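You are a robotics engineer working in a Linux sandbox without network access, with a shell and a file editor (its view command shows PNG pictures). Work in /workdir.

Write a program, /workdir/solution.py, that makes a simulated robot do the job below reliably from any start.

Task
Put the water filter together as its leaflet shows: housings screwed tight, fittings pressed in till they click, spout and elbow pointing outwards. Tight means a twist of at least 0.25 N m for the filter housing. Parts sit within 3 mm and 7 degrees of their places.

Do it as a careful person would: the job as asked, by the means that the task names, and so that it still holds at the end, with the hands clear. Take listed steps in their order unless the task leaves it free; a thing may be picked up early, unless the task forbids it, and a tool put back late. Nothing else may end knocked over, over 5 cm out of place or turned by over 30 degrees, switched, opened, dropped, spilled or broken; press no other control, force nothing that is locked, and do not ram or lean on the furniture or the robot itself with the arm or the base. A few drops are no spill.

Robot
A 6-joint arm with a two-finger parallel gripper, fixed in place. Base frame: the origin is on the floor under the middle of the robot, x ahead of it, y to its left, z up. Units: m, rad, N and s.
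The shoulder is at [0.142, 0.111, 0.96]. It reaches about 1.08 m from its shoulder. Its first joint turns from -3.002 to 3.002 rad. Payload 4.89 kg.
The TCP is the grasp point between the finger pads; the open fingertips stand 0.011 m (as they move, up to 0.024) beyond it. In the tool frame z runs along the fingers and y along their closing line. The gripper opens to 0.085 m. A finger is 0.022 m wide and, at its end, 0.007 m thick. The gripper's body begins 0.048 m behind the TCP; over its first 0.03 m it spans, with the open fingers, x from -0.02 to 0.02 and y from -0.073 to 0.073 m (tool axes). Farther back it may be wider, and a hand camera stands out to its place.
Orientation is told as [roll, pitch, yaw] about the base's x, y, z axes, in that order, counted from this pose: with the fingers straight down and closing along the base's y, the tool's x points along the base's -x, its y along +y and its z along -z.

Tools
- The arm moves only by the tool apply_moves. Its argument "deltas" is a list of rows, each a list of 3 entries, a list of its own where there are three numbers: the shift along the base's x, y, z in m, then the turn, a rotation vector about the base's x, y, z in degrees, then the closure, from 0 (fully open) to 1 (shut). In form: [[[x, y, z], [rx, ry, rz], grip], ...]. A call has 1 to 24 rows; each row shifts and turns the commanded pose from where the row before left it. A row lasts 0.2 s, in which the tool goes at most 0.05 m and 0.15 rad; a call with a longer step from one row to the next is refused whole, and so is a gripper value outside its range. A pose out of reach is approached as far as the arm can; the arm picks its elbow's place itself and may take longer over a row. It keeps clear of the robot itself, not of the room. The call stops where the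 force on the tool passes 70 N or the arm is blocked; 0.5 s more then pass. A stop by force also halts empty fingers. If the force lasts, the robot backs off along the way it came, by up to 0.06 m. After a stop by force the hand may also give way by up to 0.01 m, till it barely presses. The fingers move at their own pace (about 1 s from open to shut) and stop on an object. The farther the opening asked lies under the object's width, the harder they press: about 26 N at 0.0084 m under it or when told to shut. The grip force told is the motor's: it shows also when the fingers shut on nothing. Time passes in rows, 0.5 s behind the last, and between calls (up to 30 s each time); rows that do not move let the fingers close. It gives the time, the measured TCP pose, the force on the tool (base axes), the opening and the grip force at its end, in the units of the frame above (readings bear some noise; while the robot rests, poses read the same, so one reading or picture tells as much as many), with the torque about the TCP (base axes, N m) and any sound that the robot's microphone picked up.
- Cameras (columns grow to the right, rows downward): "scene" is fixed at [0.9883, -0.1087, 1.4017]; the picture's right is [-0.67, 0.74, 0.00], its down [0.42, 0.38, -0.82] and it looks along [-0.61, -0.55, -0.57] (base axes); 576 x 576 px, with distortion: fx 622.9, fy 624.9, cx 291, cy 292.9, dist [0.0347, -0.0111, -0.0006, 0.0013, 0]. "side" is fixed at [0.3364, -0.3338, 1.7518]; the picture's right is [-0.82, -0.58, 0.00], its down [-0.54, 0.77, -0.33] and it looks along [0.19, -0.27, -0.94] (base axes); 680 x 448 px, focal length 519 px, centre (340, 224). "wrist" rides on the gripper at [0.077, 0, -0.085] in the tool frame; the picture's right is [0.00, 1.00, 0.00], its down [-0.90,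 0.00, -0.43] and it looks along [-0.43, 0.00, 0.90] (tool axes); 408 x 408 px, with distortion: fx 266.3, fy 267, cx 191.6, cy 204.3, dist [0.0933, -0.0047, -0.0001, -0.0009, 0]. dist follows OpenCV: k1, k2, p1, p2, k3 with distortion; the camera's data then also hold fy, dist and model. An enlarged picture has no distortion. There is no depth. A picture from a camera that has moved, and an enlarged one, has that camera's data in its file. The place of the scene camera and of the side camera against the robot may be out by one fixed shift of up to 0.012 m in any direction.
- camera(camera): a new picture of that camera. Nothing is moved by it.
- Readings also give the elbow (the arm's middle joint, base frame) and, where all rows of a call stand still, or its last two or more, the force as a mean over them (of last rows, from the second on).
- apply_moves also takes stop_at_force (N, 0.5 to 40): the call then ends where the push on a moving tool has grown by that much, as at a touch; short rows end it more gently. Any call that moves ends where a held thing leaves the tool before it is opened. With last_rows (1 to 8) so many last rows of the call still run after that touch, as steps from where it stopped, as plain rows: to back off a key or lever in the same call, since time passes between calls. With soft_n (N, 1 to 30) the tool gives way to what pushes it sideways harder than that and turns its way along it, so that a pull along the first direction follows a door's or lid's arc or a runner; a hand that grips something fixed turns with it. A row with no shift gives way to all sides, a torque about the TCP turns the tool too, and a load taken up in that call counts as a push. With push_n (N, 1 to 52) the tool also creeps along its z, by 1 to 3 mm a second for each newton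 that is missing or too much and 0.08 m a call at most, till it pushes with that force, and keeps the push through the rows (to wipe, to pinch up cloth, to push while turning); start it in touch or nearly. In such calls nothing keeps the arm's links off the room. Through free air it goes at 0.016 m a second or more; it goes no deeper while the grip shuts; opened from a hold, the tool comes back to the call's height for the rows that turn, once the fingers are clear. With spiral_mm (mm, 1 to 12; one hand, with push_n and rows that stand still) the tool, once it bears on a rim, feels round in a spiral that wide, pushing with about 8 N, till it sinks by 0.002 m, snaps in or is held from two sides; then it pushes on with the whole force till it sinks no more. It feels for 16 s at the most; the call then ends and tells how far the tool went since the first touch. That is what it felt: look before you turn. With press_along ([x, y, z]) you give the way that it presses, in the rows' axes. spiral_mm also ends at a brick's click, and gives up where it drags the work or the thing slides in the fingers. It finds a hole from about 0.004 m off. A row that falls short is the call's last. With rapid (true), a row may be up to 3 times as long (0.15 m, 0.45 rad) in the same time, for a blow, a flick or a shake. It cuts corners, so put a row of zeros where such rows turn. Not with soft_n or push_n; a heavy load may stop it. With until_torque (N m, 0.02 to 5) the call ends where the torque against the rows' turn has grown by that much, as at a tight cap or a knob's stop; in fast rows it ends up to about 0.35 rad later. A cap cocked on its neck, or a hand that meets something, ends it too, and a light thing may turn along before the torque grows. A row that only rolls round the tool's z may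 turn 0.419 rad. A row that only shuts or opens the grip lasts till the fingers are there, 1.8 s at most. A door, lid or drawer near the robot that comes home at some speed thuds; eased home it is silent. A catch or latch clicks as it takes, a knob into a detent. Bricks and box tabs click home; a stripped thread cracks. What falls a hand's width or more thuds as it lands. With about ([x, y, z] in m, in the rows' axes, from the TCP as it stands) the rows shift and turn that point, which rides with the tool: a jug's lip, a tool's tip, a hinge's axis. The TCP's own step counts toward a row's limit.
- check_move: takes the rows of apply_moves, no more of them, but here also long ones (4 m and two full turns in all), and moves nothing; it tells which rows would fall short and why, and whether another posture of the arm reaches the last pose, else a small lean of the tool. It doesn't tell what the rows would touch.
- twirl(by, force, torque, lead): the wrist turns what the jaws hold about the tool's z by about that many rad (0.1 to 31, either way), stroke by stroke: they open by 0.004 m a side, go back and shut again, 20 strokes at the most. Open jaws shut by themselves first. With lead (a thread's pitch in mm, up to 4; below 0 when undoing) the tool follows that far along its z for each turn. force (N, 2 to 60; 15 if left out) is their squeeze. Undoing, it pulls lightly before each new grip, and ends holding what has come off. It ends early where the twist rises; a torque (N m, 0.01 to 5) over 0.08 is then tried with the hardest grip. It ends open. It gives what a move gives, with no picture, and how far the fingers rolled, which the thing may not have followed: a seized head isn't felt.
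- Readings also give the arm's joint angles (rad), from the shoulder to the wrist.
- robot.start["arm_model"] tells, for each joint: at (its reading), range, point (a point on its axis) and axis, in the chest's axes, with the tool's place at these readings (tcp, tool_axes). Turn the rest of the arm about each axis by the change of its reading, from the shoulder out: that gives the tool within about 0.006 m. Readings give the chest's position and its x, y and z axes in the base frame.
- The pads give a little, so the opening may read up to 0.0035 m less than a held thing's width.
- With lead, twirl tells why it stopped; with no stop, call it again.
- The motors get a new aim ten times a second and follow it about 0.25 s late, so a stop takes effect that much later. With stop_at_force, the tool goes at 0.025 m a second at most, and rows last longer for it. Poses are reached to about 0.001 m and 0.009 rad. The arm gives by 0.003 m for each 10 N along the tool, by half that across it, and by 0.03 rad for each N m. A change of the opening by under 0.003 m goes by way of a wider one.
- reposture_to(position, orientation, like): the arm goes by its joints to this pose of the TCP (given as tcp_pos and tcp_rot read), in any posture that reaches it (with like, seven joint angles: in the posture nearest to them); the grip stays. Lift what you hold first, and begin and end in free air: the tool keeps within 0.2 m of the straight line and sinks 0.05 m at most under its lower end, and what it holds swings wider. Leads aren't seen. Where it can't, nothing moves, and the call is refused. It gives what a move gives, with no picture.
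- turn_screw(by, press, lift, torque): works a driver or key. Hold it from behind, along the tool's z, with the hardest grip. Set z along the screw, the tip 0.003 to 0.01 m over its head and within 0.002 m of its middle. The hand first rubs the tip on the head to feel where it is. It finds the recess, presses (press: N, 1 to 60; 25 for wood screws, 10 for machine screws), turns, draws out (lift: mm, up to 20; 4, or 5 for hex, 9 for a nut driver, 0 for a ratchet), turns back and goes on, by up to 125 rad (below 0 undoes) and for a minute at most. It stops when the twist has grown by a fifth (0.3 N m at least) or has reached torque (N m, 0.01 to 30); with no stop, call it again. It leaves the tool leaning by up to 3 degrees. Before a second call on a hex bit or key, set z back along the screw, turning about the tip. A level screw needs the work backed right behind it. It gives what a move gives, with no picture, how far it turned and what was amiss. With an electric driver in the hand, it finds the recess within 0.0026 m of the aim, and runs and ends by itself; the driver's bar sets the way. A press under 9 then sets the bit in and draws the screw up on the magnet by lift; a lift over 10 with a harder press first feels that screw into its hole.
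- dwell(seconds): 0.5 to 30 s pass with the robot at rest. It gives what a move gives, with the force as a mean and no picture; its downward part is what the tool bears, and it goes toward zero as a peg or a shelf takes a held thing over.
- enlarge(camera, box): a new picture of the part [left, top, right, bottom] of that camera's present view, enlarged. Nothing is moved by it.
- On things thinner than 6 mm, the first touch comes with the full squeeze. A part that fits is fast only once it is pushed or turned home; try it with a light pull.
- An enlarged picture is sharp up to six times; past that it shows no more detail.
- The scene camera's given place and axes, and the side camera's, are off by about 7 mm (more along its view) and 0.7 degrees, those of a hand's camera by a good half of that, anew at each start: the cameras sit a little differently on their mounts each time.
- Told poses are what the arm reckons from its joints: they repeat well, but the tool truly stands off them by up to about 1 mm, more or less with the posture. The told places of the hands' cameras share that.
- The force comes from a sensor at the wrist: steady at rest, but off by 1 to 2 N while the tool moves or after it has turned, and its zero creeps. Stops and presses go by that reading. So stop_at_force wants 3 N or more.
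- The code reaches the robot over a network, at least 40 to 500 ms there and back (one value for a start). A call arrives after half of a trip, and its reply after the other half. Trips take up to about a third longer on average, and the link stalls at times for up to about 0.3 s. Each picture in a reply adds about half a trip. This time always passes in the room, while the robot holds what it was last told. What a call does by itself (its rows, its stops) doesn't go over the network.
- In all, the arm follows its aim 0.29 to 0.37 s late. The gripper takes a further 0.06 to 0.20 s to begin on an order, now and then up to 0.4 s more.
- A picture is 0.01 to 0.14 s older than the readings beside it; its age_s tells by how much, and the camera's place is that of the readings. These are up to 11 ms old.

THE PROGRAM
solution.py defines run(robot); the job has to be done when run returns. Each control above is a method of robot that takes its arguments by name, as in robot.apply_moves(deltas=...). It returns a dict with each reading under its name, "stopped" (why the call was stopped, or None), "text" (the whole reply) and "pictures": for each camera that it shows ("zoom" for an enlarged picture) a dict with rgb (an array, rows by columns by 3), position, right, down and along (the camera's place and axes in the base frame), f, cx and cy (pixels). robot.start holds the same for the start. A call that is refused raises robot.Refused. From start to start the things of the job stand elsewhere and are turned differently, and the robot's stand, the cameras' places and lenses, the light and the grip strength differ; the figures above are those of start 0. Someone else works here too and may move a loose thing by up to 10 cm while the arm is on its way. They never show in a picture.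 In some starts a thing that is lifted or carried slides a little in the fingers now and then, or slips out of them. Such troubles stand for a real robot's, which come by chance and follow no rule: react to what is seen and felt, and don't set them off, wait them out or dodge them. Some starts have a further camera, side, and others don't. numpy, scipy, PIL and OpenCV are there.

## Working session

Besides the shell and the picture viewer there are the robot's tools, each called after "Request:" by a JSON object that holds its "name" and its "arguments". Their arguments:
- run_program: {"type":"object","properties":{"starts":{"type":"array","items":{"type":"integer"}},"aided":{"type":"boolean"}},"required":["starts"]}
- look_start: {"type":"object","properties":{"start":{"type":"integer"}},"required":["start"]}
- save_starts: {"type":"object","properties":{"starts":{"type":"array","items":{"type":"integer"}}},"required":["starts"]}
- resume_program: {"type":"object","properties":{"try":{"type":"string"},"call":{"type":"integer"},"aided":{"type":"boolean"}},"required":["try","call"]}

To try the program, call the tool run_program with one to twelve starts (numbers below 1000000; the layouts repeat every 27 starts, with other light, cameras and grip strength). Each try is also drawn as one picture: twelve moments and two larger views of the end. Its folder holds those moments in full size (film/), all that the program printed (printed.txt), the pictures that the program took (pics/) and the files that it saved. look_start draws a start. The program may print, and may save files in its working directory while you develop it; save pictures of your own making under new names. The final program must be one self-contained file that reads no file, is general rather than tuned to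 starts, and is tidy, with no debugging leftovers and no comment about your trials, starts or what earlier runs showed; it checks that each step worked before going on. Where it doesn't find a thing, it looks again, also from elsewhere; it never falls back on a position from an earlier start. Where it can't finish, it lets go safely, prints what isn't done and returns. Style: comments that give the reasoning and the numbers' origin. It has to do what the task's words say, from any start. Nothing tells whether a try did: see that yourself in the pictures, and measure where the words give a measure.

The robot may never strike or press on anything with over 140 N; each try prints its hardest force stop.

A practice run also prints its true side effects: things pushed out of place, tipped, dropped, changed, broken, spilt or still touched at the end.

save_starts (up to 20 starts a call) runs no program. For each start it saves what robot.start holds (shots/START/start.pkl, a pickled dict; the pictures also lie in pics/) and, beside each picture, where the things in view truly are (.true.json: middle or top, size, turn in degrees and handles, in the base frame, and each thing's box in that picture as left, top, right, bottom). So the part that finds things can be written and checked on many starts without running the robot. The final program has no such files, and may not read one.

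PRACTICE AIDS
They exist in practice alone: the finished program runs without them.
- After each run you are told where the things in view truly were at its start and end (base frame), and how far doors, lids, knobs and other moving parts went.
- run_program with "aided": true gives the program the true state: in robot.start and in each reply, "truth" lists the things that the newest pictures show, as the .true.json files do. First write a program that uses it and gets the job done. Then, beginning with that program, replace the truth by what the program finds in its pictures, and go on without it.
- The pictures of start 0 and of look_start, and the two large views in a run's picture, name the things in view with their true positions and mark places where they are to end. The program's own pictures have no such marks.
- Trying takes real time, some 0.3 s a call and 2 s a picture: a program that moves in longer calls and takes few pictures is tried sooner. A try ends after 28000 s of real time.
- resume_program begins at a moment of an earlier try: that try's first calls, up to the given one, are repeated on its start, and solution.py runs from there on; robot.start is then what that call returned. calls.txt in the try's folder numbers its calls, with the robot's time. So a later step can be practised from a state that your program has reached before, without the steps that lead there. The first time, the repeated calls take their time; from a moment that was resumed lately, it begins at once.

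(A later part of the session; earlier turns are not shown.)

```bash
cd /workdir/dev; cat p4_a_bench.py
```

```text
# --------------------------------------------------------------------------
# The bench: where everything is
# --------------------------------------------------------------------------

# The loose things, tall ones first since they hide the others.
LOOSE = [HOUSING] * 3 + list(CARTRIDGES.values()) + [BLOCK, SPOUT, METER, VALVE, STOPPER, ELBOW] \
    + [BUNG] * 3 + [SEAL] * 3
MOVED_BY = 0.10  # how far someone else may move a loose thing
# The workplace in the rack's frame (mm), with +y towards the base: the spots to look
# at, which cover the mat and its rim, and the corner that the next job's board of rods
# takes up. The hand keeps out of that corner even if the board is not made out.
SURVEY = ((-330, 50), (-330, 280), (-50, 300), (230, 280), (230, 50), (-50, 30))
RODS_AT = (-388, 198)
FRONT_EDGE = -75 * MM  # the y at which the bench ends
# What the other jobs keep beside the mat, as (x range, y range, top).
FURNITURE = [((-900, -470), (-80, 700), 70), ((-455, -405), (15, 75), 22), ((410, 900), (80, 700), 170)]
# The x ranges in which the leaflets may stand, this job's in the middle, and the least
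# y of their feet. They lean back at 56 degrees.
LEAFLETS, LEAFLET_FOOT = ((-900, -430), (-350, 280), (400, 900)), 385
# Levels of support, which is about the share of an outline that the pictures confirm.
# Two thirds leave no doubt, clutter can supply up to 0.4 by chance, and even deep shadow
# leaves a true outline more than a quarter.
CLEAR, FOUND, GONE = 0.65, 0.42, 0.25


class Bench:
    """Keeps the poses of the fixtures and of all loose things up to date."""

    def __init__(self, arm):
        self.arm = arm
        self.base, self.rack, self.rods = Thing(BASE), Thing(RACK), Thing(RODS)
        self.things = [Thing(kind) for kind in LOOSE]
        self.block = self.things[LOOSE.index(BLOCK)]
        self.held, self.leaflet = None, None
        self.refuted = []  # (kind, spot) where a close look showed no such thing
        self.mishaps = []  # tool poses that have led to trouble with the present part

    def known(self, without=()):
        return [thing for thing in [self.base, self.rack, self.rods] + self.things
                if thing.pose is not None and thing is not self.held and thing not in without]

    def lost(self):
        return [thing for thing in self.things if thing.pose is None]

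    def loose(self):
        return [thing for thing in self.known() if thing in self.things and not thing.mounted]

    def neighbours(self, thing, spot):
        """The other loose parts within the hand's width of a spot, nearest first."""
        near = [other for other in self.loose() if other is not thing and other.kind.grips
                and norm((other.centre - spot)[:2]) < 0.13]
        return sorted(near, key=lambda other: norm((other.centre - spot)[:2]))

    def on_top(self, thing, pose):
        """The loose parts that lie on or over a part at that pose."""
        found = []
        for other in self.neighbours(thing, pose[:3, 3]):
            column = Obstacles()
            column.add_thing(other)
            # A seal on its way up catches under any head that it so much as grazes.
            overhangs = thing.kind is SEAL and other.kind.stem and tilt(other.pose) < 150 * DEG
            least = 1 * MM if overhangs else -1.5 * MM
            if other.heights[1] > pose[2, 3] and column.gap(moved_balls(pose, thing.kind.balls)) < least:
                found.append(other)
        return found

    # ---- Moving about

    def furniture(self):
        """(pose, x range, y range, top) of boxes for what stands round the mat. A leaflet
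        is a flight of steps, and this job's takes up its whole range if it was not made out."""
        sheets = [(self.rack.pose @ at_mm(0, LEAFLET_FOOT), xs) for xs in LEAFLETS]
        if self.leaflet is not None:
            sheets[1] = (self.leaflet @ at_mm(0, -2), (-218, 218))
        depths = (0, 4, 10, 18, 28, 40, 55, 70, 90, 110, 135, 165)
        return [(self.rack.pose, *box) for box in FURNITURE] + [
            (pose, xs, (near, 300), 1.6 * far) for pose, xs in sheets for near, far in zip(depths, depths[1:])]

    def obstacles(self, without=()):
        """All that is known to be in the hand's way."""
        found = Obstacles()
        for thing in self.known(without):
            found.add_thing(thing)
        if self.rack.pose is not None:
            for pose, (x0, x1), (y0, y1), top in self.furniture():
                found.add(pose @ at_mm((x0 + x1) / 2, (y0 + y1) / 2),
                          (x1 - x0) / 2 * MM, (y1 - y0) / 2 * MM, 0, TABLE + top * MM)
        return found

    def whereabouts(self, moved_by=0.0):
        """Where the loose things could be if someone has moved them that far. A lost
        thing could be anywhere, even on a fixture, so it counts as a blanket."""
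        found = Obstacles()
        for thing in self.loose():
            if thing.kind is not SPOUT:
                found.add(frame(thing.centre), 0, 0, moved_by + 30 * MM, thing.heights[1])
        for thing in self.lost():
            found.add(frame(), 1.5, 1.5, 0, TABLE + BLOCK_TOP * MM + thing.kind.height)
        return found

    def way(self, pose, load=None):
        """Rows to a pose, if possible above all that may have been moved, or None."""
        load = hand_balls(self.arm.opening) if load is None else load
        obstacles = self.obstacles()
        for wary in (self.whereabouts(MOVED_BY), self.whereabouts(), None):
            rows = self.arm.route(pose, obstacles, load, wary)
            if rows:
                return rows
        return None

    def go(self, pose, load=None):
        rows = self.way(pose, load)
        stopped = self.arm.follow(rows) if rows else 'found no free way for the arm'
        if stopped:
            raise Trouble(stopped)

    def viewpoints(self, target, distance, slant, unlike):
        """Free tool poses that show a target from that distance, best first. The
        line of sight should be `slant` off the vertical, and the camera should be
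        turned otherwise than in the views `unlike`. Until it is known where the wall
        and its lamps are, the hand stays on the near side of the target."""
        linkage = self.arm.linkage
        now, away = linkage.joints(self.arm.pose), unit((target - linkage.shoulder) * (1, 1, 0))
        ranked = []
        for yaw, pitch in itertools.product(range(0, 360, 15), (37, 25, 12, 0, -12, -25)):
            tool = frame(yaw=yaw * DEG, pitch=pitch * DEG) @ DOWN
            camera = tool @ CAMERA
            sight = camera[:3, :3] @ unit(np.array([0, -0.2, 1]))  # clear of the fingers
            tool = shifted(tool, target - distance * sight - camera[:3, 3])
            angles = linkage.allowed(tool)
            if angles is not None and (linkage.lamp is not None or (tool[:3, 3] - target) @ away < 30 * MM):
                alike = sum(max(0, 0.35 + 0.65 * camera[:3, 0] @ view.axes[:, 0]) ** 2 for view in unlike)
                cost = (abs(math.acos(-sight[2]) - slant) + 0.4 * alike
                        + (0.05 * np.abs(angles - now).max() if now is not None else 0))
                ranked.append((cost, len(ranked), tool, angles))
        obstacles, blanket, hand = self.obstacles(), self.whereabouts(), hand_balls(self.arm.opening)
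        for _, _, tool, angles in sorted(ranked):
            balls = np.vstack(self.arm.body(tool, angles, hand))
            if min(obstacles.gap(balls), blanket.gap(balls), over_table(balls)) > 20 * MM:
                yield tool

    def look(self, target, distance, span=None, slant=0.0, unlike=(), at=None):
        """A picture of a target, `span` wide if that is given, from where most of the
        thing `at` shows. Where no viewpoint is free, it is taken from farther off."""
        others = self.cover(target, [at])
        for least, far in itertools.product((0.7, 0), distance * np.array([1, 1.2, 1.45, 1.75, 2.1])):
            for tool in itertools.islice(self.viewpoints(target, far, slant, unlike), 40):
                if at and 1 - hidden((tool @ CAMERA)[:3, 3], place(at.pose, at.kind.balls[:, :3]),
                                     others).mean() < least:
                    continue
                if self.way(tool):
                    self.go(tool)
                    return self.arm.picture(target, span)
        raise Trouble('found no viewpoint')

    # ---- The first look round

    def guess_base(self):
        """Where the fixed cameras see the base, or else the spot they are aimed at."""
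        pictures = self.arm.robot.start['pictures']
        views = [View(pictures[name]) for name in ('scene', 'side') if name in pictures]
        for view in views:
            pose = find_base(view)
            if pose is not None:
                return pose[:3, 3]
        return views[0].on_level(views[0].middle, TABLE)

    def find_fixtures(self):
        """Find the base and the rack from high up; returns the views taken."""
        guess = self.guess_base()
        for spot in np.vstack([guess, guess + circle(200, 0, count=6)]):
            views = [self.look(spot, 0.48)]
            self.base.pose = find_base(views[0])
            if self.base.pose is not None:
                break
        else:
            raise Trouble('found no filter base')
        for _ in range(4):
            views.append(self.look(self.base.pose[:3, 3], 0.48, unlike=views))
            self.rack.pose = find_rack(views, self.base.pose)
            if self.rack.pose is not None:
                self.arm.linkage.lamp = place(self.rack.pose, LAMP_AT)
                return views
        raise Trouble('found no rack')

    def survey_views(self, shift=(0, 0), distance=0.40):
        views = []
        for spot in np.add(SURVEY, shift):
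            views.append(self.look(place(self.rack.pose, (*spot * MM, 0)), distance, unlike=views[-1:]))
        return views

    def tune_camera(self, views):
        arm = self.arm
        arm.mount, self.base.pose = calibrate(views, self.base.pose, posed(self.loose()))
        for view in views:
            view.correct(arm.mount, view.gains)
        arm.gains = white_gains(views, self.base.pose)
        for view in views:
            view.correct(arm.mount, arm.gains)
        # In a view that shows only part of it, the rack fits as well when shifted by a hole.
        fits = [self.weigh(views, RACK, self.rack.pose @ at_mm(x, 0), [self.rack], span=25 * MM)
                for x in range(-104, 105, 52)]
        self.rack.pose = max(fits, key=lambda entry: entry[0])[1]
        arm.linkage.lamp = place(self.rack.pose, LAMP_AT)

    def explore(self):
        """Find everything, and calibrate the hand camera on the base."""
        views = self.find_fixtures() + self.survey_views()
        self.tune_camera(views)
        corner = self.rack.pose @ at_mm(*RODS_AT)
        score, pose = self.weigh(views, RODS, corner, span=50 * MM)
        self.rods.pose = pose if score > GONE else corner
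        self.search(self.whole_plan(views), closely=False)
        # Views from nearer by tell a shift of the camera from a tilt.
        near = []
        for _ in range(3):
            near.append(self.look(self.base.centre, 0.22, slant=15 * DEG, unlike=near))
        self.tune_camera(views + near)
        self.leaflet = find_leaflet(views, self.rack.pose)
        self.search(self.whole_plan(views))
        self.recover()

    def follow_base(self):
        """Find the base anew, since it is free to slide, and take the mounted parts along."""
        base, views = self.base, []
        for _ in range(2):
            views.append(self.look(base.centre, 0.27, 0.33, 12 * DEG, views, base))
        score, pose = self.weigh(views, BASE, base.pose, [base], span=20 * MM)
        if score < FOUND:
            views.append(self.look(base.centre, 0.40))
            seed = find_base(views[-1])
            score, pose = self.weigh(views, BASE, base.pose if seed is None else seed, [base], span=20 * MM)
        if score > FOUND:
            motion = pose @ inv(base.pose)
            for thing in [base] + [thing for thing in self.things if thing.mounted]:
                thing.pose = motion @ thing.pose

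    # ---- Finding things

    def cover(self, spot, without=()):
        """The solids that may hide something at a spot, from up to 55 degrees off the vertical."""
        return posed(thing for thing in self.known(without) if norm((thing.centre - spot)[:2])
                     < thing.kind.radius + max(0.12, 1.4 * (thing.heights[1] - spot[2])))

    def weigh(self, views, kind, seed, without=(), sigma=ON_FLAT, span=4 * MM):
        """The support for a thing near a seed pose and its fitted pose, from the
        views that show it best."""
        middle = place(seed, kind.centre)
        others = self.cover(middle, without)
        shares = [outline(view, kind, seed, others)[2] * view.scale(middle) ** 0.3
                  if view.inside(view.project(middle), -20) else 0 for view in views]
        chosen = [views[index] for index in np.argsort(shares)[::-1][:4] if shares[index] > 0.4 * max(shares)]
        if not chosen:
            return 0.0, seed
        pose = slide(chosen[0], kind, seed, span, others)[1]
        pose = refine(chosen, kind, pose, sigma, others, (6, 4, 3, 2))
        return support(chosen, kind, pose, others), pose

    def sunk(self, kind, pose):
        """Points of a thing at a pose, and how deep they would be in the bench or a fixture.
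        The stem of a standing part is left out, since it may be in a hole."""
        fixtures = Obstacles()
        for thing in self.known([thing for thing in self.loose() if thing is not self.block]):
            fixtures.add_thing(thing)
        points = kind.balls[:, :3]
        if kind.stem and stands(pose):
            points = np.vstack([points[points[:, 2] > kind.stem], kind.stem * UP])
        points = place(pose, points)
        return points, fixtures.sunk(points)

    def propped(self, kind, pose):
        """How a long thing would lie if one end of it is on a low fixture: tipped so that
        all of it is borne and its middle is as low as can be. A list of one pose, or none."""
        points, depths = self.sunk(kind, pose)
        if not 3 * MM < depths.max() < (BLOCK_TOP + 5) * MM:
            return []
        middle = points.mean(axis=0)
        plane = np.column_stack([np.ones(len(points)), (points - middle)[:, :2]])
        rise, along_x, along_y = linprog((1, 0, 0), -plane, -depths, bounds=(-0.4, 0.4)).x
        return [twist(rise * UP, (along_y, -along_x, 0), middle) @ pose]

    def lodgings(self, kind, pose):
        """The poses in which a thing that seems to rest there on the bench may truly
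        be: on the bench, on a fixture, or hung by its shoulder in a hole or on an edge."""
        pose = shifted(pose, (TABLE - place(pose, kind.points)[:, 2].min()) * UP)
        if kind.radius > 40 * MM and abs(pose[2, 2]) < 0.5:
            return [pose] + self.propped(kind, pose)
        for fixture in self.known([thing for thing in self.things if thing is not self.block]):
            half_x, half_y, top = fixture.kind.solids[0].points.max(axis=0)
            x, y, _ = place(inv(fixture.pose), place(pose, kind.centre))
            outside = max(abs(x) - half_x, abs(y) - half_y)
            if outside > 12 * MM or fixture.kind is kind:
                continue
            if kind is BLOCK or fixture is self.base and any(
                    math.hypot(x / MM - u, y / MM - v) < radius
                    for sites, radius in ((NECKS, 24), (PORTS, 13)) for u, v in sites.values()):
                return []
            lifts = [lift for lift, may in ((0.0, outside > -4 * MM), (top, outside < 4 * MM)) if may]
            if kind.stem and tilt(pose) < 0.1 and (outside > 0 or fixture is not self.base):
                lifts.append(top - kind.stem)
            return [shifted(pose, lift * UP) for lift in lifts]
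        return [pose]

    def candidates(self, plan, kind, count, without=()):
        """(support, pose) of the likeliest things of a kind in a plan, best first."""
        attitudes = kind.attitudes[kind is SPOUT:]  # the spout cannot stand by itself
        seeds = [pose for attitude in attitudes for seed in plan.seeds(kind, attitude, count)
                 for pose in self.lodgings(kind, seed)]
        found = [self.weigh(plan.views, kind, seed, without) for seed in seeds]
        if kind is SPOUT and self.block.pose is not None:
            found += self.leanings(plan.views, place(self.block.pose, BLOCK_TOP * MM * UP), without)
        if kind is BLOCK and sum(score > FOUND for score, _ in found) > 1:
            # Any brownish oblong looks like the block, but only the block has the spout in it.
            return sorted(found, key=lambda entry: -entry[0] - max(
                score for score, _ in self.leanings(plan.views, place(entry[1], BLOCK_TOP * MM * UP), without)))
        return sorted(found, key=lambda entry: -entry[0])

    def strays(self, views, kind):
        """(support, pose) of the likeliest places where a thing may have fallen on the base,
        best first. There it can lean at any slant, on the bench, the plate, a neck or a cartridge."""
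        if kind.is_round:
            attitudes = [(pitch, 0) for pitch in range(0, 181 if ON_HEAD in kind.attitudes else 91, 30)]
        else:
            attitudes = [ON_SIDE, (-90, 0), *itertools.product((-45, 0, 45), range(0, 360, 45))]
        found = []
        for level in (0, PLATE_TOP, 45) + (NECK_TOP + CARTRIDGE_TOP - 5,) * (kind is BUNG):
            plan = Plan(views, self.base.pose @ at_mm(0, 0, level), 0.16 + kind.radius, 0.09 + kind.radius)
            seeds = [seed for attitude in attitudes for seed in plan.seeds(kind, attitude, 1 + LOOSE.count(kind))]
            found += [self.weigh(views, kind, seed, sigma=FREE) for seed in seeds
                      if not self.ruled_out(kind, seed, slack=12 * MM)]
        return sorted((entry for entry in found if not self.ruled_out(kind, entry[1])), key=lambda entry: -entry[0])

    def whole_plan(self, views, shift=(0, 0)):
        return Plan(views, self.rack.pose @ at_mm(-60, 170) @ at_mm(*shift), 0.50, 0.28)

    def ruled_out(self, kind, pose, without=(), slack=6 * MM):
        """Whether a pose is sunk in a fixture, afloat in the air, or taken by something else.
        What seems to stand on its head over a hole of the rack has the same outline as
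        what hangs in that hole."""
        balls = moved_balls(pose, kind.balls)
        if kind.grips and (self.sunk(kind, pose)[1].max() > slack
                           or over_table(balls) > slack and self.obstacles(without).gap(balls) > slack):
            return True
        middle = place(pose, kind.centre)
        x, y, _ = place(inv(self.rack.pose), middle) / MM
        if tilt(pose) > 160 * DEG and any(math.hypot(x - hole, y) < 4 for hole in WIDE_HOLES + NARROW_HOLES):
            return True
        if any(x0 < x < x1 and y0 < y < y1 for (x0, x1), (y0, y1), _ in FURNITURE):
            return True
        for thing in self.known([self.base, self.rack, self.rods, *without]):
            nested = kind is not thing.kind and ({kind, thing.kind} & {SEAL, BLOCK, SPOUT}
                                                 or kind is HOUSING and thing.mounted)
            if not nested and norm(thing.centre - middle) < 0.45 * (kind.radius + thing.kind.radius):
                return True
        return False

    def search(self, plan, closely=True, fallen=False):
        """Give the lost things the best places that a plan shows for them. `closely`
        takes in doubtful places too, and has every place stand up to a close look.
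        The spout always gets one: it is the tallest part and the faintest."""
        for kind in dict.fromkeys(thing.kind for thing in self.lost()):
            wanted = [thing for thing in self.lost() if thing.kind is kind]
            places = self.candidates(plan, kind, 3 + LOOSE.count(kind))
            clear = [pose for score, pose in places if score > CLEAR and not self.ruled_out(kind, pose)]
            if fallen and kind not in (BLOCK, SPOUT) and not clear:
                places = sorted(places + self.strays(plan.views, kind)[:6], key=lambda entry: -entry[0])
            for score, pose in places:
                middle = place(pose, kind.centre)
                refuted = any(other is kind and norm(spot - middle) < 12 * MM for other, spot in self.refuted)
                if wanted and score > (GONE if closely and not refuted else FOUND) and not self.ruled_out(kind, pose):
                    wanted[-1].pose = self.study(Thing(kind, pose)) if closely or kind is SPOUT else pose
                    if wanted[-1].pose is None:
                        self.refuted.append((kind, middle))
                    else:
                        wanted.pop()

    def check(self, views):
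        """Mark as lost the loose things that the views should show but do not, and return
        them. One that has been missed twice is taken to be just hard to see."""
        missing = []
        for thing in self.loose():
            others = self.cover(thing.centre, [thing])
            showing = [view for view in views if view.inside(view.project(thing.centre))
                       and unit(view.eye - thing.centre)[2] > math.cos(55 * DEG)
                       and outline(view, thing.kind, thing.pose, others)[2] > 0.6]
            if showing and thing.missed < 2 and self.weigh(showing, thing.kind, thing.pose, [thing])[0] < GONE:
                thing.was_at, thing.pose = thing.centre, None
                thing.missed += 1
                missing.append(thing)
        return missing

    def recover(self, needed=None):
        """Find whatever has newly got lost or is `needed`: about its last place, then all
        over the bench and the next one, then from other viewpoints. Its neighbours are
        checked too, since a fall may have upset them."""
        if not any(thing.was_at is not None or needed in (None, thing.kind) for thing in self.lost()):
            return
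        for thing in self.lost():
            if thing.pose is None and thing.was_at is not None:
                spot, views = np.append(thing.was_at[:2], TABLE), []
                for _ in range(2):
                    views.append(self.look(spot, 0.30, slant=12 * DEG, unlike=views))
                self.check(views)
                self.search(Plan(views, frame(spot), 0.17, 0.17), fallen=True)
        for shift, distance in (((-60, 40), 0.36), ((260, -90), 0.36), ((60, -50), 0.33), ((0, 0), 0.33)):
            if self.lost():
                views = self.survey_views(shift, distance)
                self.check(views)
                self.search(self.whole_plan(views, shift), fallen=True)
        for thing in self.lost():
            thing.was_at = None
        self.refuted = []

    def confirm(self, thing):
        thing.was_at, thing.pose = thing.centre, self.study(thing)
        if thing.pose is None:
            raise Trouble(f'the {thing.kind.name} is not where it was')

    def guesses(self, views, thing):
        """(support, pose) from trying each rest at each turn, about where a thing seems to be."""
        kind, others, found = thing.kind, self.cover(thing.centre, [thing]), []
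        for rest in kind.rests:
            yaws = [0] if kind.is_round and abs(rest[2, 2]) > 0.99 else range(0, 360, 20)
            tries = [slide(view, kind, pose, 12 * MM, others) for yaw in yaws for view in views
                     for pose in self.lodgings(kind, frame(thing.centre, yaw * DEG) @ rest)]
            tries.sort(key=lambda entry: -entry[0])
            found += [self.weigh(views, kind, pose, [thing]) for _, pose in tries[:4]]
        return found

    def leanings(self, views, rim, without):
        """(support, pose) of the spout as it may stand in a hole with that rim. Its bow is
        sought at each turn, which tells how it leans; its own weight tips it by up to 10 degrees."""
        tries, pivot = [], STEM * MM * UP
        for yaw, pitch in itertools.product(range(0, 360, 10), (1, 8)):
            pose = frame(rim, yaw * DEG, pitch * DEG) @ frame(-pivot)
            for view in views:
                score, seen = slide(view, SPOUT_BOW, pose, 25 * MM)
                tries.append((score, swung(pose, pivot, SPOUT_BOW.centre[2] * UP, (seen - pose)[:3, 3])))
        poses = [pose for _, pose in sorted(tries, key=lambda entry: -entry[0])[:30]]
        poses.sort(key=lambda pose: -sum(slide(view, SPOUT, pose, 2 * MM)[0] for view in views))
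        return [self.weigh(views, SPOUT, pose, without, LEANING, 0) for pose in poses[:6]]

    def study(self, thing):
        """A thing's exact pose from two close-ups, or None if they do not show it there."""
        kind, middle = thing.kind, thing.centre
        span, views = 2.6 * kind.radius + 40 * MM, []
        for _ in range(2):
            views.append(self.look(middle, 0.19 + kind.radius, span, 22 * DEG, views, at=thing))
        plan = Plan(views, frame((*middle[:2], thing.heights[0])), 0.5 * span, 0.5 * span, span / 110)

        def possible(entries):
            return sorted((entry for entry in entries if not self.ruled_out(kind, entry[1], [thing])
                           and norm(place(entry[1], kind.centre) - middle) < kind.radius + 15 * MM),
                          key=lambda entry: -entry[0])

        found = possible(self.candidates(plan, kind, 2, [thing]) + [self.weigh(views, kind, thing.pose, [thing])])
        if kind is SPOUT and stands(thing.pose):
            found += self.leanings(views, place(thing.pose, STEM * MM * UP), [thing])
        elif not found or found[0][0] < CLEAR:
            found += self.guesses(views, thing)
        for _, flat in possible(found)[:4]:
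            # The arm's error of 1 mm at each viewpoint shows as a small false height.
            score, pose = self.weigh(views, kind, flat, [thing], ABOUT_FLAT, 0)
            if abs(pose[2, 3] - flat[2, 3]) < 2.5 * MM:
                found.append((score, shifted(pose, (flat[2, 3] - pose[2, 3]) * UP)))
            # It may also lean on something, if that explains the pictures clearly better.
            in_hole = kind is SPOUT and stands(flat)
            score, pose = self.weigh(views, kind, flat, [thing], LEANING if in_hole else PROPPED, 0)
            before, after = place(flat, kind.points)[:, 2], place(pose, kind.points)[:, 2]
            if in_hole or all(abs(flat[2, 2] - rest[2, 2]) > 1e-5 for rest in kind.rests):
                found.append((score, pose))
            elif np.abs(after - before).max() > 2.5 * MM and after.min() > TABLE - 1 * MM:
                found.append((score - 0.06, pose))
        return next((pose for score, pose in possible(found) if score > FOUND), None)
```

```bash
cd /workdir/dev; cat p4_b_plan.py
```

```text
# --------------------------------------------------------------------------
# Planning: how to hold a part so that it can be both taken and set down
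# --------------------------------------------------------------------------

# The hand always comes and goes straight down and up, so only the poses at the two
# ends need checking. The arm is true to about 1 mm, and a fitted pose to 1 mm more.
SIDE_GAP, FLOOR_GAP = 2.5 * MM, 1.2 * MM
# The play between each open pad and the part, how far the hand backs out before it rises,
# and the cost of both, when taking a part and when letting go. Only the spout needs the
# later ones: fingers that close aslant on it need a wide play, and its bow overhangs them.
TAKING = ((6 * MM, 0.0, 0.0), (3.5 * MM, 0.0, 0.5), (15 * MM, 0.0, 0.3))
LEAVING = ((3.5 * MM, 0.0, 0.0), (15 * MM, 0.0, 0.3), (3.5 * MM, 55 * MM, 0.6))
LEANS = sorted({sign * lean for sign in (1, -1)
                for lean in (0, 8, 15, 22, 30, 38, 45, 53, 60, 75, 90, 105, 120, 128, 135, 150, 165, 180)})
PINCH_LEANS = [side + lean for side in (-90, 90) for lean in (-45, -30, -15, 0, 15, 30, 45)]
EASY = 4.0  # a transfer that costs more than this is worth a detour
# The ways in which a part may point in a seat, in degrees. A spout falls the way that its
# bow points, so in the rack, which is close to the bench's edge, it points at the mat.
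ANY_WAY, AIMED, INWARDS = range(0, 360, 15), (0,), range(30, 151, 15)
Hold = namedtuple('Hold', 'grip tool middle family cost')
End = namedtuple('End', 'cost pose play back')
Transfer = namedtuple('Transfer', 'cost hold source target seat')


class Seat:
    """A place for a part, at `offset` in a fixture's frame. The part has to go in
    by `depth` (mm) against up to `force`, and is looked at from the heights `stations`.
    It may be turned by any of the `yaws`."""

    def __init__(self, fixture, offset, depth=0.0, force=LIGHT, stations=(), yaws=ANY_WAY, clicks=False):
        self.fixture, self.offset, self.depth, self.force = fixture, offset, depth * MM, force
        self.yaws, self.clicks, self.filled = yaws, clicks, False
        self.stations = [height * MM for height in (*stations, depth + 18)]

    @property
    def pose(self):
        return self.fixture.pose @ self.offset

    def turns(self):
        """This seat aimed in some of its ways, 45 degrees apart."""
        return [Seat(self.fixture, self.offset @ frame(yaw=yaw * DEG), self.depth / MM, self.force, yaws=AIMED)
                for yaw in self.yaws if yaw % 45 == 0]

    def poses(self, kind):
        """All the poses that would do for a part."""
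        if kind.is_round:
            return likenesses(kind, self.pose)
        return [self.pose @ frame(yaw=yaw * DEG) for yaw in self.yaws]


def likenesses(kind, pose):
    """A pose and its turns about a round part's axis, as far as the fingers, which
    close along the part's y, stay about level."""
    if not kind.is_round:
        return [pose]
    if abs(pose[2, 2]) > 0.95:
        return [pose @ frame(yaw=yaw * DEG) for yaw in ANY_WAY]
    level = heading(pose[2, :2])
    return [pose @ frame(yaw=level), pose @ frame(yaw=level + math.pi)]


def floor_under(kind, pose):
    """The height that the fingertips have to keep above. A stem may be in a hole."""
    return place(pose, kind.points)[:, 2].min() + (kind.stem if stands(pose) else 0.0)


def pinches(kind):
    """Grips across the outermost points of a lying part, from any side. They serve
    to fetch it out from beside a wall, where no finger fits for a proper grip."""
    found = []
    for rest, yaw in itertools.product(kind.lying, range(0, 180, 5)):
        turned = frame(yaw=yaw * DEG) @ rest
        points = place(turned, kind.points) / MM
        first, second = (points[np.abs(points[:, 1] - end) < 0.3].mean(axis=0)
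                         for end in (points[:, 1].min(), points[:, 1].max()))
        along, width, rise = np.abs(second - first)
        # The line between the two points has to lie well within the friction's cone.
        if math.hypot(along, rise) < 0.35 * width and along < 12 and width < 60:
            middle = (*(first + second)[:2] / 2, min(first[2], second[2]))
            axes = inv(turned) @ frame(np.multiply(middle, MM), pitch=90 * DEG)
            found.append(Grip(round(width), -along / 2 - 2, along / 2 + 2, (0,), axes, LIGHT, along + 3.5))
    return found


def stem_view(eye):
    """The cost of watching the spout's stem from a point: infinite where the bow gets in
    between, and growing as the view gets too end-on to tell the collar's edges apart."""
    bow = [(solid, np.eye(4)) for solid in SPOUT.solids[3:]]
    if hidden(eye, np.vstack([circle(25, 0, count=8), circle(10, 45, count=8)]), bow).any():
        return math.inf
    return max(0.0, 1 - norm(eye[:2]) / (75 * MM))


@lru_cache(maxsize=None)
def holds(kind):
    """All ways to hold a part. The tool leans about its closing line, and the middle
    of the grip lies `aside` of the pads' centre line and `depth` from their tips."""
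    found = []
    asides, depths = lattice((0, -4, 4, -7, 7, -9.5, 9.5), (0, 0.7, 1.5, 2.2, 3, 4.5, 6, 8, 11, 15), (0,)).T[:2]
    for number, grip in enumerate([*kind.grips, *pinches(kind)]):
        line = place(grip.axes, np.outer(np.linspace(grip.low, grip.high, 25), UP))
        length, middle, tip = grip.high - grip.low, line.mean(axis=0), fingertip(grip.width)
        spots = np.column_stack([asides, 0 * asides, tip - depths])
        proper = number < len(kind.grips)
        for azimuth, lean in itertools.product(grip.azimuths[:1] if kind.is_round else grip.azimuths,
                                              LEANS if proper else PINCH_LEANS):
            turned = grip.axes @ frame(yaw=azimuth * DEG, pitch=lean * DEG) @ DOWN
            watched = kind is SPOUT and grip.bears > LIGHT
            view = stem_view(middle + turned[:3, :3] @ CAMERA[:3, 3]) if watched else 0.0
            if view == math.inf:
                continue
            x, _, z = (spots[:, None] + (line - middle) @ turned[:3, :3]).T
            contacts = length * np.mean((np.abs(x) < PAD_HALF) & (z < tip) & (z > tip - PAD_LENGTH), axis=0)
            # A long line of contact, well inside the pads, keeps a part from tipping or dropping.
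            costs = 1.5 * (1 - contacts / length) + 30 * np.abs(asides) + 20 * np.maximum(0, 8 * MM - depths)
            costs += view + (0.3 * number if grip.bears > LIGHT else 1.5)
            for spot, cost in zip(spots[contacts > grip.cover], costs[contacts > grip.cover]):
                tool = shifted(turned, middle - turned[:3, :3] @ spot - turned[:3, 3])
                found.append(Hold(grip, tool, middle, (number, azimuth, lean, spot[0]), cost))
    return found


def headroom(kind, pose, hold):
    """How far the hand has to rise from a part for its fingertips to clear it."""
    tips = place(pose @ hold.tool, [(x, 0, fingertip(hold.grip.width)) for x in (-PAD_HALF, PAD_HALF)])
    return place(pose, kind.points)[:, 2].max() - tips[:, 2].min() + 12 * MM


def passes(kind, pose, hold, play, back):
    """Whether the open hand, `back` from its grip, goes straight up past the part itself.
    Since the part's place is known well, the balls can do without their margin."""
    hand = moved_balls(pose @ hold.tool @ frame(-back * UP), hand_balls(hold.grip.width + 2 * play))
    hand[:, 3] = np.maximum(0, hand[:, 3] - 3 * MM)
    itself = Obstacles()
    itself.add_thing(Thing(kind, pose))
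    return itself.gap(hand) > 1.5 * MM


@lru_cache(maxsize=None)
def hold_table(kind):
    """The holds' tool poses, widths, fingertip lengths and costs as arrays."""
    return [np.array(column) for column in zip(*(
        (hold.tool, hold.grip.width, fingertip(hold.grip.width), hold.cost) for hold in holds(kind)))]


def lean_cost(lean):
    return 0.4 * lean + 0.8 * lean ** 2


def least_lean(kind, poses, most):
    """For each hold, the least lean of the tool among the part's poses at which the
    fingertips stay off the floor; infinite if there is none up to `most`."""
    tools, widths, tips, _ = hold_table(kind)
    least = np.full(len(tools), np.inf)
    for height_row, floor in {(tuple(pose[2].round(4)), round(floor_under(kind, pose), 4)) for pose in poses}:
        x, y, z, height = (np.array(height_row) @ tools).T
        lowest = height + z * tips - np.abs(x) * PAD_HALF - np.abs(y) * (widths / 2 + 7.5 * MM)
        lean = np.arccos(np.clip(-z, -1, 1))
        least = np.where((lowest > floor + FLOOR_GAP) & (lean < most), np.minimum(least, lean), least)
    return least


class Planner:
    """Chooses grasps and places for one thing, as if the things `without` were gone.
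    Its costs are in arbitrary units; 1 is about a lean of 50 degrees, or a neighbour
    that is barely missed."""

    def __init__(self, bench, thing, without=()):
        self.bench, self.arm, self.thing, self.kind = bench, bench.arm, thing, thing.kind
        self.obstacles = bench.obstacles([thing, *without])
        self.ends = {}

    def strain(self, tool, balls, rise):
        """The cost of a tool pose for a hand of these balls; infinite where that pose,
        or the one `rise` above it, cannot be had."""
        linkage = self.arm.linkage
        angles = linkage.allowed(tool)
        if angles is None or linkage.allowed(shifted(tool, rise * UP)) is None:
            return math.inf
        hand, arm = self.arm.body(tool, angles, balls)
        if min(over_table(hand) - FLOOR_GAP + 0.1 * MM, over_table(arm)) < 0:
            return math.inf
        hand[:, 2] += SIDE_GAP - FLOOR_GAP + 0.1 * MM
        gaps = np.minimum(self.obstacles.gaps(hand), self.obstacles.gaps(arm))
        if gaps.min(initial=1) < SIDE_GAP:
            return math.inf
        # A new try should differ from one that went wrong.
        repeats = sum(norm((tool - other)[:2, 3]) < 40 * MM and norm(turn_between(tool, other)) < 20 * DEG
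                      for other in self.bench.mishaps)
        return (lean_cost(tilt(tool @ DOWN)) + np.sum(np.maximum(0, 1 - gaps / (15 * MM)) ** 2)
                + max(0.0, 0.6 - angles[2]) + 0.02 * abs(angles[5]) + 0.8 * repeats)

    def best_end(self, poses, hold, plays, rise=0.0):
        """The easiest End among the part's poses for a hold. The hand must be able to
        rise clear of the part, and at least by `rise`."""
        key = (poses[0].tobytes(), len(poses), id(hold), plays, rise)
        if key not in self.ends:
            rise, best = max(rise, headroom(self.kind, poses[0], hold)), End(math.inf, None, None, None)
            for play, back, extra in plays:
                if (best.cost < extra + lean_cost(tilt(poses[0] @ hold.tool @ DOWN))
                        or self.kind is not SPOUT and play + back > 6 * MM):
                    continue
                costs = [self.strain(pose @ hold.tool, sweep(hold.grip.width, play, back), rise) for pose in poses]
                index = np.argmin(costs)
                if costs[index] + extra < best.cost and passes(self.kind, poses[index], hold, play, back):
                    best = End(costs[index] + extra, poses[index], play, back)
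            self.ends[key] = best
        return self.ends[key]

    def transfer(self, seat, source=None, only=None):
        """The best Transfer of the part (as if at `source`) to a seat, or None. With no
        seat, the part is to stay where it is. `only` picks out the holds to try."""
        kind = self.kind
        sources = likenesses(kind, self.thing.pose if source is None else source)
        targets = seat.poses(kind) if seat else sources
        bounds = (hold_table(kind)[3] + lean_cost(least_lean(kind, sources, 62 * DEG))
                  + lean_cost(least_lean(kind, targets, 78 * DEG)))
        best, tried = Transfer(math.inf, None, None, None, seat), Counter()
        for index in np.argsort(bounds):
            hold = holds(kind)[index]
            if bounds[index] >= best.cost:
                break
            too_weak = hold.grip.bears < (seat.force if seat else math.inf)
            if tried[hold.family] == 2 or too_weak or only and not only(hold):
                continue
            tried[hold.family] += 1
            start = end = self.best_end(sources, hold, TAKING)
            cost = hold.cost + start.cost
            if seat and cost < best.cost:
                end = self.best_end(targets, hold, LEAVING, seat.stations[0])
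                cost += end.cost
            if cost < best.cost:
                best = Transfer(cost, hold, start, end, seat)
        return best if best.hold else None

    def climb(self, move):
        """The cost of how high a Transfer has to go for the arm to pass over things. The
        higher a part is carried, the farther it bounces if it slips."""
        linkage, hand = self.arm.linkage, hand_balls(move.hold.grip.width)[::3]
        ends = [linkage.joints(end.pose @ move.hold.tool) for end in (move.source, move.target)]
        balls = np.vstack([balls for angles in np.linspace(*ends, 9)
                           for balls in self.arm.body(linkage.pose(angles), angles, hand)])
        out, over = self.obstacles.outside(balls)
        return 10 * np.where(out < balls[:, 3] + 15 * MM, balls[:, 3] - over, 0).max()

    def free_spots(self):
        """Three roomy spots on the mat, within easy reach and away from the bench's edge,
        in the rack's frame."""
        ranked = []
        for spot in lattice(range(-250, 251, 20), range(50, 331, 20), (0,)):
            there = place(self.bench.rack.pose, spot)
            room = self.obstacles.gap(np.array([[*there, self.kind.radius + 10 * MM]]))
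            reach = norm((there - self.arm.linkage.shoulder)[:2])
            if room > -5 * MM:
                way, edge = norm((there - self.thing.centre)[:2]), max(0.0, FRONT_EDGE + 0.22 - spot[1])
                ranked.append((0.7 * way + 2 * edge - 10 * room + 3 * max(0.0, reach - 0.7, 0.5 - reach), *spot))
        spots = []
        for _, *spot in sorted(ranked):
            if len(spots) < 3 and all(norm(np.subtract(spot, other)) > 120 * MM for other in spots):
                spots.append(spot)
        return spots

    @cached_property
    def perches(self):
        """Seats where the part can stand upright for a while. The rack has holes for the
        parts with a stem, and the spout has its block."""
        bench, kind = self.bench, self.kind
        if not kind.stem:
            return [Seat(bench.rack, frame(spot)) for spot in self.free_spots()]
        sink = kind.stem / MM
        seats = [Seat(bench.rack, at_mm(x, 0, RACK_TOP - sink), sink, 6, yaws=INWARDS if kind is SPOUT else ANY_WAY)
                 for x in (WIDE_HOLES if kind is BUNG else NARROW_HOLES)]
        if kind is SPOUT and bench.block.pose is not None:
            seats.append(Seat(bench.block, at_mm(0, 0, BLOCK_TOP - sink), sink, 6))
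        obstacles = bench.obstacles([self.thing, bench.rack, bench.block])
        return [seat for seat in seats if obstacles.gap(np.array([[*seat.pose[:3, 3], 30 * MM]])) > 0]

    def beds(self, rests):
        """Seats on the mat for the part in any of these rests, turned eight ways."""
        return [Seat(self.bench.rack, frame(spot, yaw * DEG) @ rest, yaws=AIMED)
                for spot in self.free_spots() for rest in rests for yaw in range(0, 360, 45)]

    def options(self, seats, source=None):
        """The Transfers to these seats, best first. The spout's own block holds it best."""
        return sorted(filter(None, (self.transfer(seat, source) for seat in seats)),
                      key=lambda move: (move.seat.fixture.kind is not BLOCK, move.cost + self.climb(move)))

    def upright_way(self, seat, source=None):
        """(cost, first Transfer) of the part's way to its seat: straight there if that
        is easy, else by way of a stand for a new grip."""
        direct = self.transfer(seat, source)
        best = (direct.cost, direct) if direct else (math.inf, None)
        if best[0] > EASY:
            # The turn in which a part is easiest to stand there may not suit the next grip.
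            turned = [] if self.kind.is_round else [turn for perch in self.perches for turn in perch.turns()]
            for seats in (self.perches, turned):
                for detour in self.options(seats, source):
                    onward = self.transfer(seat, detour.target.pose)
                    if onward:
                        return min(best, (detour.cost + onward.cost, detour), key=lambda way: way[0])
        return best

    def towards(self, seat):
        """The next Transfer on the part's way to its seat, or None. A part that cannot
        be stood up from where it lies is first laid out in the open. One that stands on
        its head is let go at 112 degrees: it falls back only from beyond 124."""
        move = self.upright_way(seat)[1]
        if move:
            return move
        ways = []
        for detour in self.options(self.beds(self.kind.lying)):
            cost, onward = self.upright_way(seat, detour.target.pose)
            if onward:
                ways.append((detour.cost + self.climb(detour) + cost + self.climb(onward), detour))
            if cost < EASY or len(ways) == 12:
                break
        if ways:
            return min(ways, key=lambda way: way[0])[1]
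        if tilt(self.thing.pose) > 150 * DEG:
            return next(iter(self.options(self.beds([self.kind.resting(112, 0)]))), None)
        return None

    def asides(self):
        """Transfers that get the part out of the way, best first. The spout may stay in
        its hole, with its bow turned elsewhere."""
        seats, pose = [], self.thing.pose
        for seat in self.perches:
            if norm((seat.pose - pose)[:2, 3]) > 10 * MM:
                seats.append(seat)
            elif self.kind is SPOUT:
                seats += [turn for turn in seat.turns() if norm(turn_between(turn.pose, pose)) > 30 * DEG]
        return self.options(seats) or self.options(self.beds(self.kind.rests))

    def shove(self):
        """(tool pose, shift) to push a low, lying part with the shut fingertips to where it has
        more room or is easier to reach, or at least along its wall, which turns it, but not
        towards the bench's edge. None if there is no such way."""
        def room(shift):
            return self.obstacles.gap(moved_balls(shifted(pose, shift), self.kind.balls))

        def outlying(shift):
            return max(0.3, norm((self.thing.centre + shift - self.bench.base.centre)[:2]))

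        def is_safe(shift):
            now, then = place(inv(self.bench.rack.pose), [self.thing.centre, self.thing.centre + shift])[:, 1]
            return then > min(now, FRONT_EDGE + 40 * MM) - 1 * MM and outlying(shift) < outlying(0) + 10 * MM

        def drawback(shift):
            reach = max(0.8, norm((self.thing.centre + shift - self.arm.linkage.shoulder)[:2]))
            undoes = unit(shift) @ unit(self.thing.pushed) < -0.5
            return 0.1 * norm(shift) + outlying(shift) + reach - room(shift) + 0.05 * undoes

        def behind(tool, ahead):
            while itself.gap(moved_balls(tool, hand)) < SIDE_GAP:
                tool = shifted(tool, -2 * MM * ahead)
            return tool

        pose, (low, high), hand, itself = self.thing.pose, self.thing.heights, hand_balls(0), Obstacles()
        if high - low > 60 * MM or self.kind.stem and stands(pose):
            return None
        itself.add_thing(self.thing)
        least = min(room(np.zeros(3)), 3 * MM) - 1 * MM
        shifts = [far * way for way in circle(1, 0, count=24) @ self.bench.rack.pose[:3, :3].T
                  for far in (20, 35, 80, 150)
                  if is_safe(far * way) and all(room(part * way) > least for part in range(5, far + 1, 5))]
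        for shift in sorted(shifts, key=drawback):
            # A pushed part soon swerves, so a long way is gone in strokes, with a look between.
            ahead, ways = unit(shift), []
            stroke = (min(norm(shift), 35 * MM) + 4 * MM) * ahead
            for yaw, pitch, aside in itertools.product(range(0, 360, 45), (0, 25, -25, 45, -45), (0, 8, -8)):
                spot = self.thing.centre + aside * MM * np.cross(UP, ahead)
                tool = frame(spot, heading(ahead) + yaw * DEG, pitch * DEG) @ DOWN @ frame(-fingertip(0) * UP)
                # The tips stay under the part's middle, so that they do not ride up on it.
                lowest = TABLE + over_table(moved_balls(tool, hand))
                tool = behind(shifted(tool, (0.7 * low + 0.3 * high - lowest) * UP), ahead)
                cost = sum(self.strain(shifted(tool, part * stroke), hand, high - low + 12 * MM)
                           for part in (0, 0.5, 1))
                ways.append((cost + 0.1 * abs(aside), len(ways), tool))
            cost, _, tool = min(ways)
            if cost < math.inf:
                return tool, stroke
        return None
```

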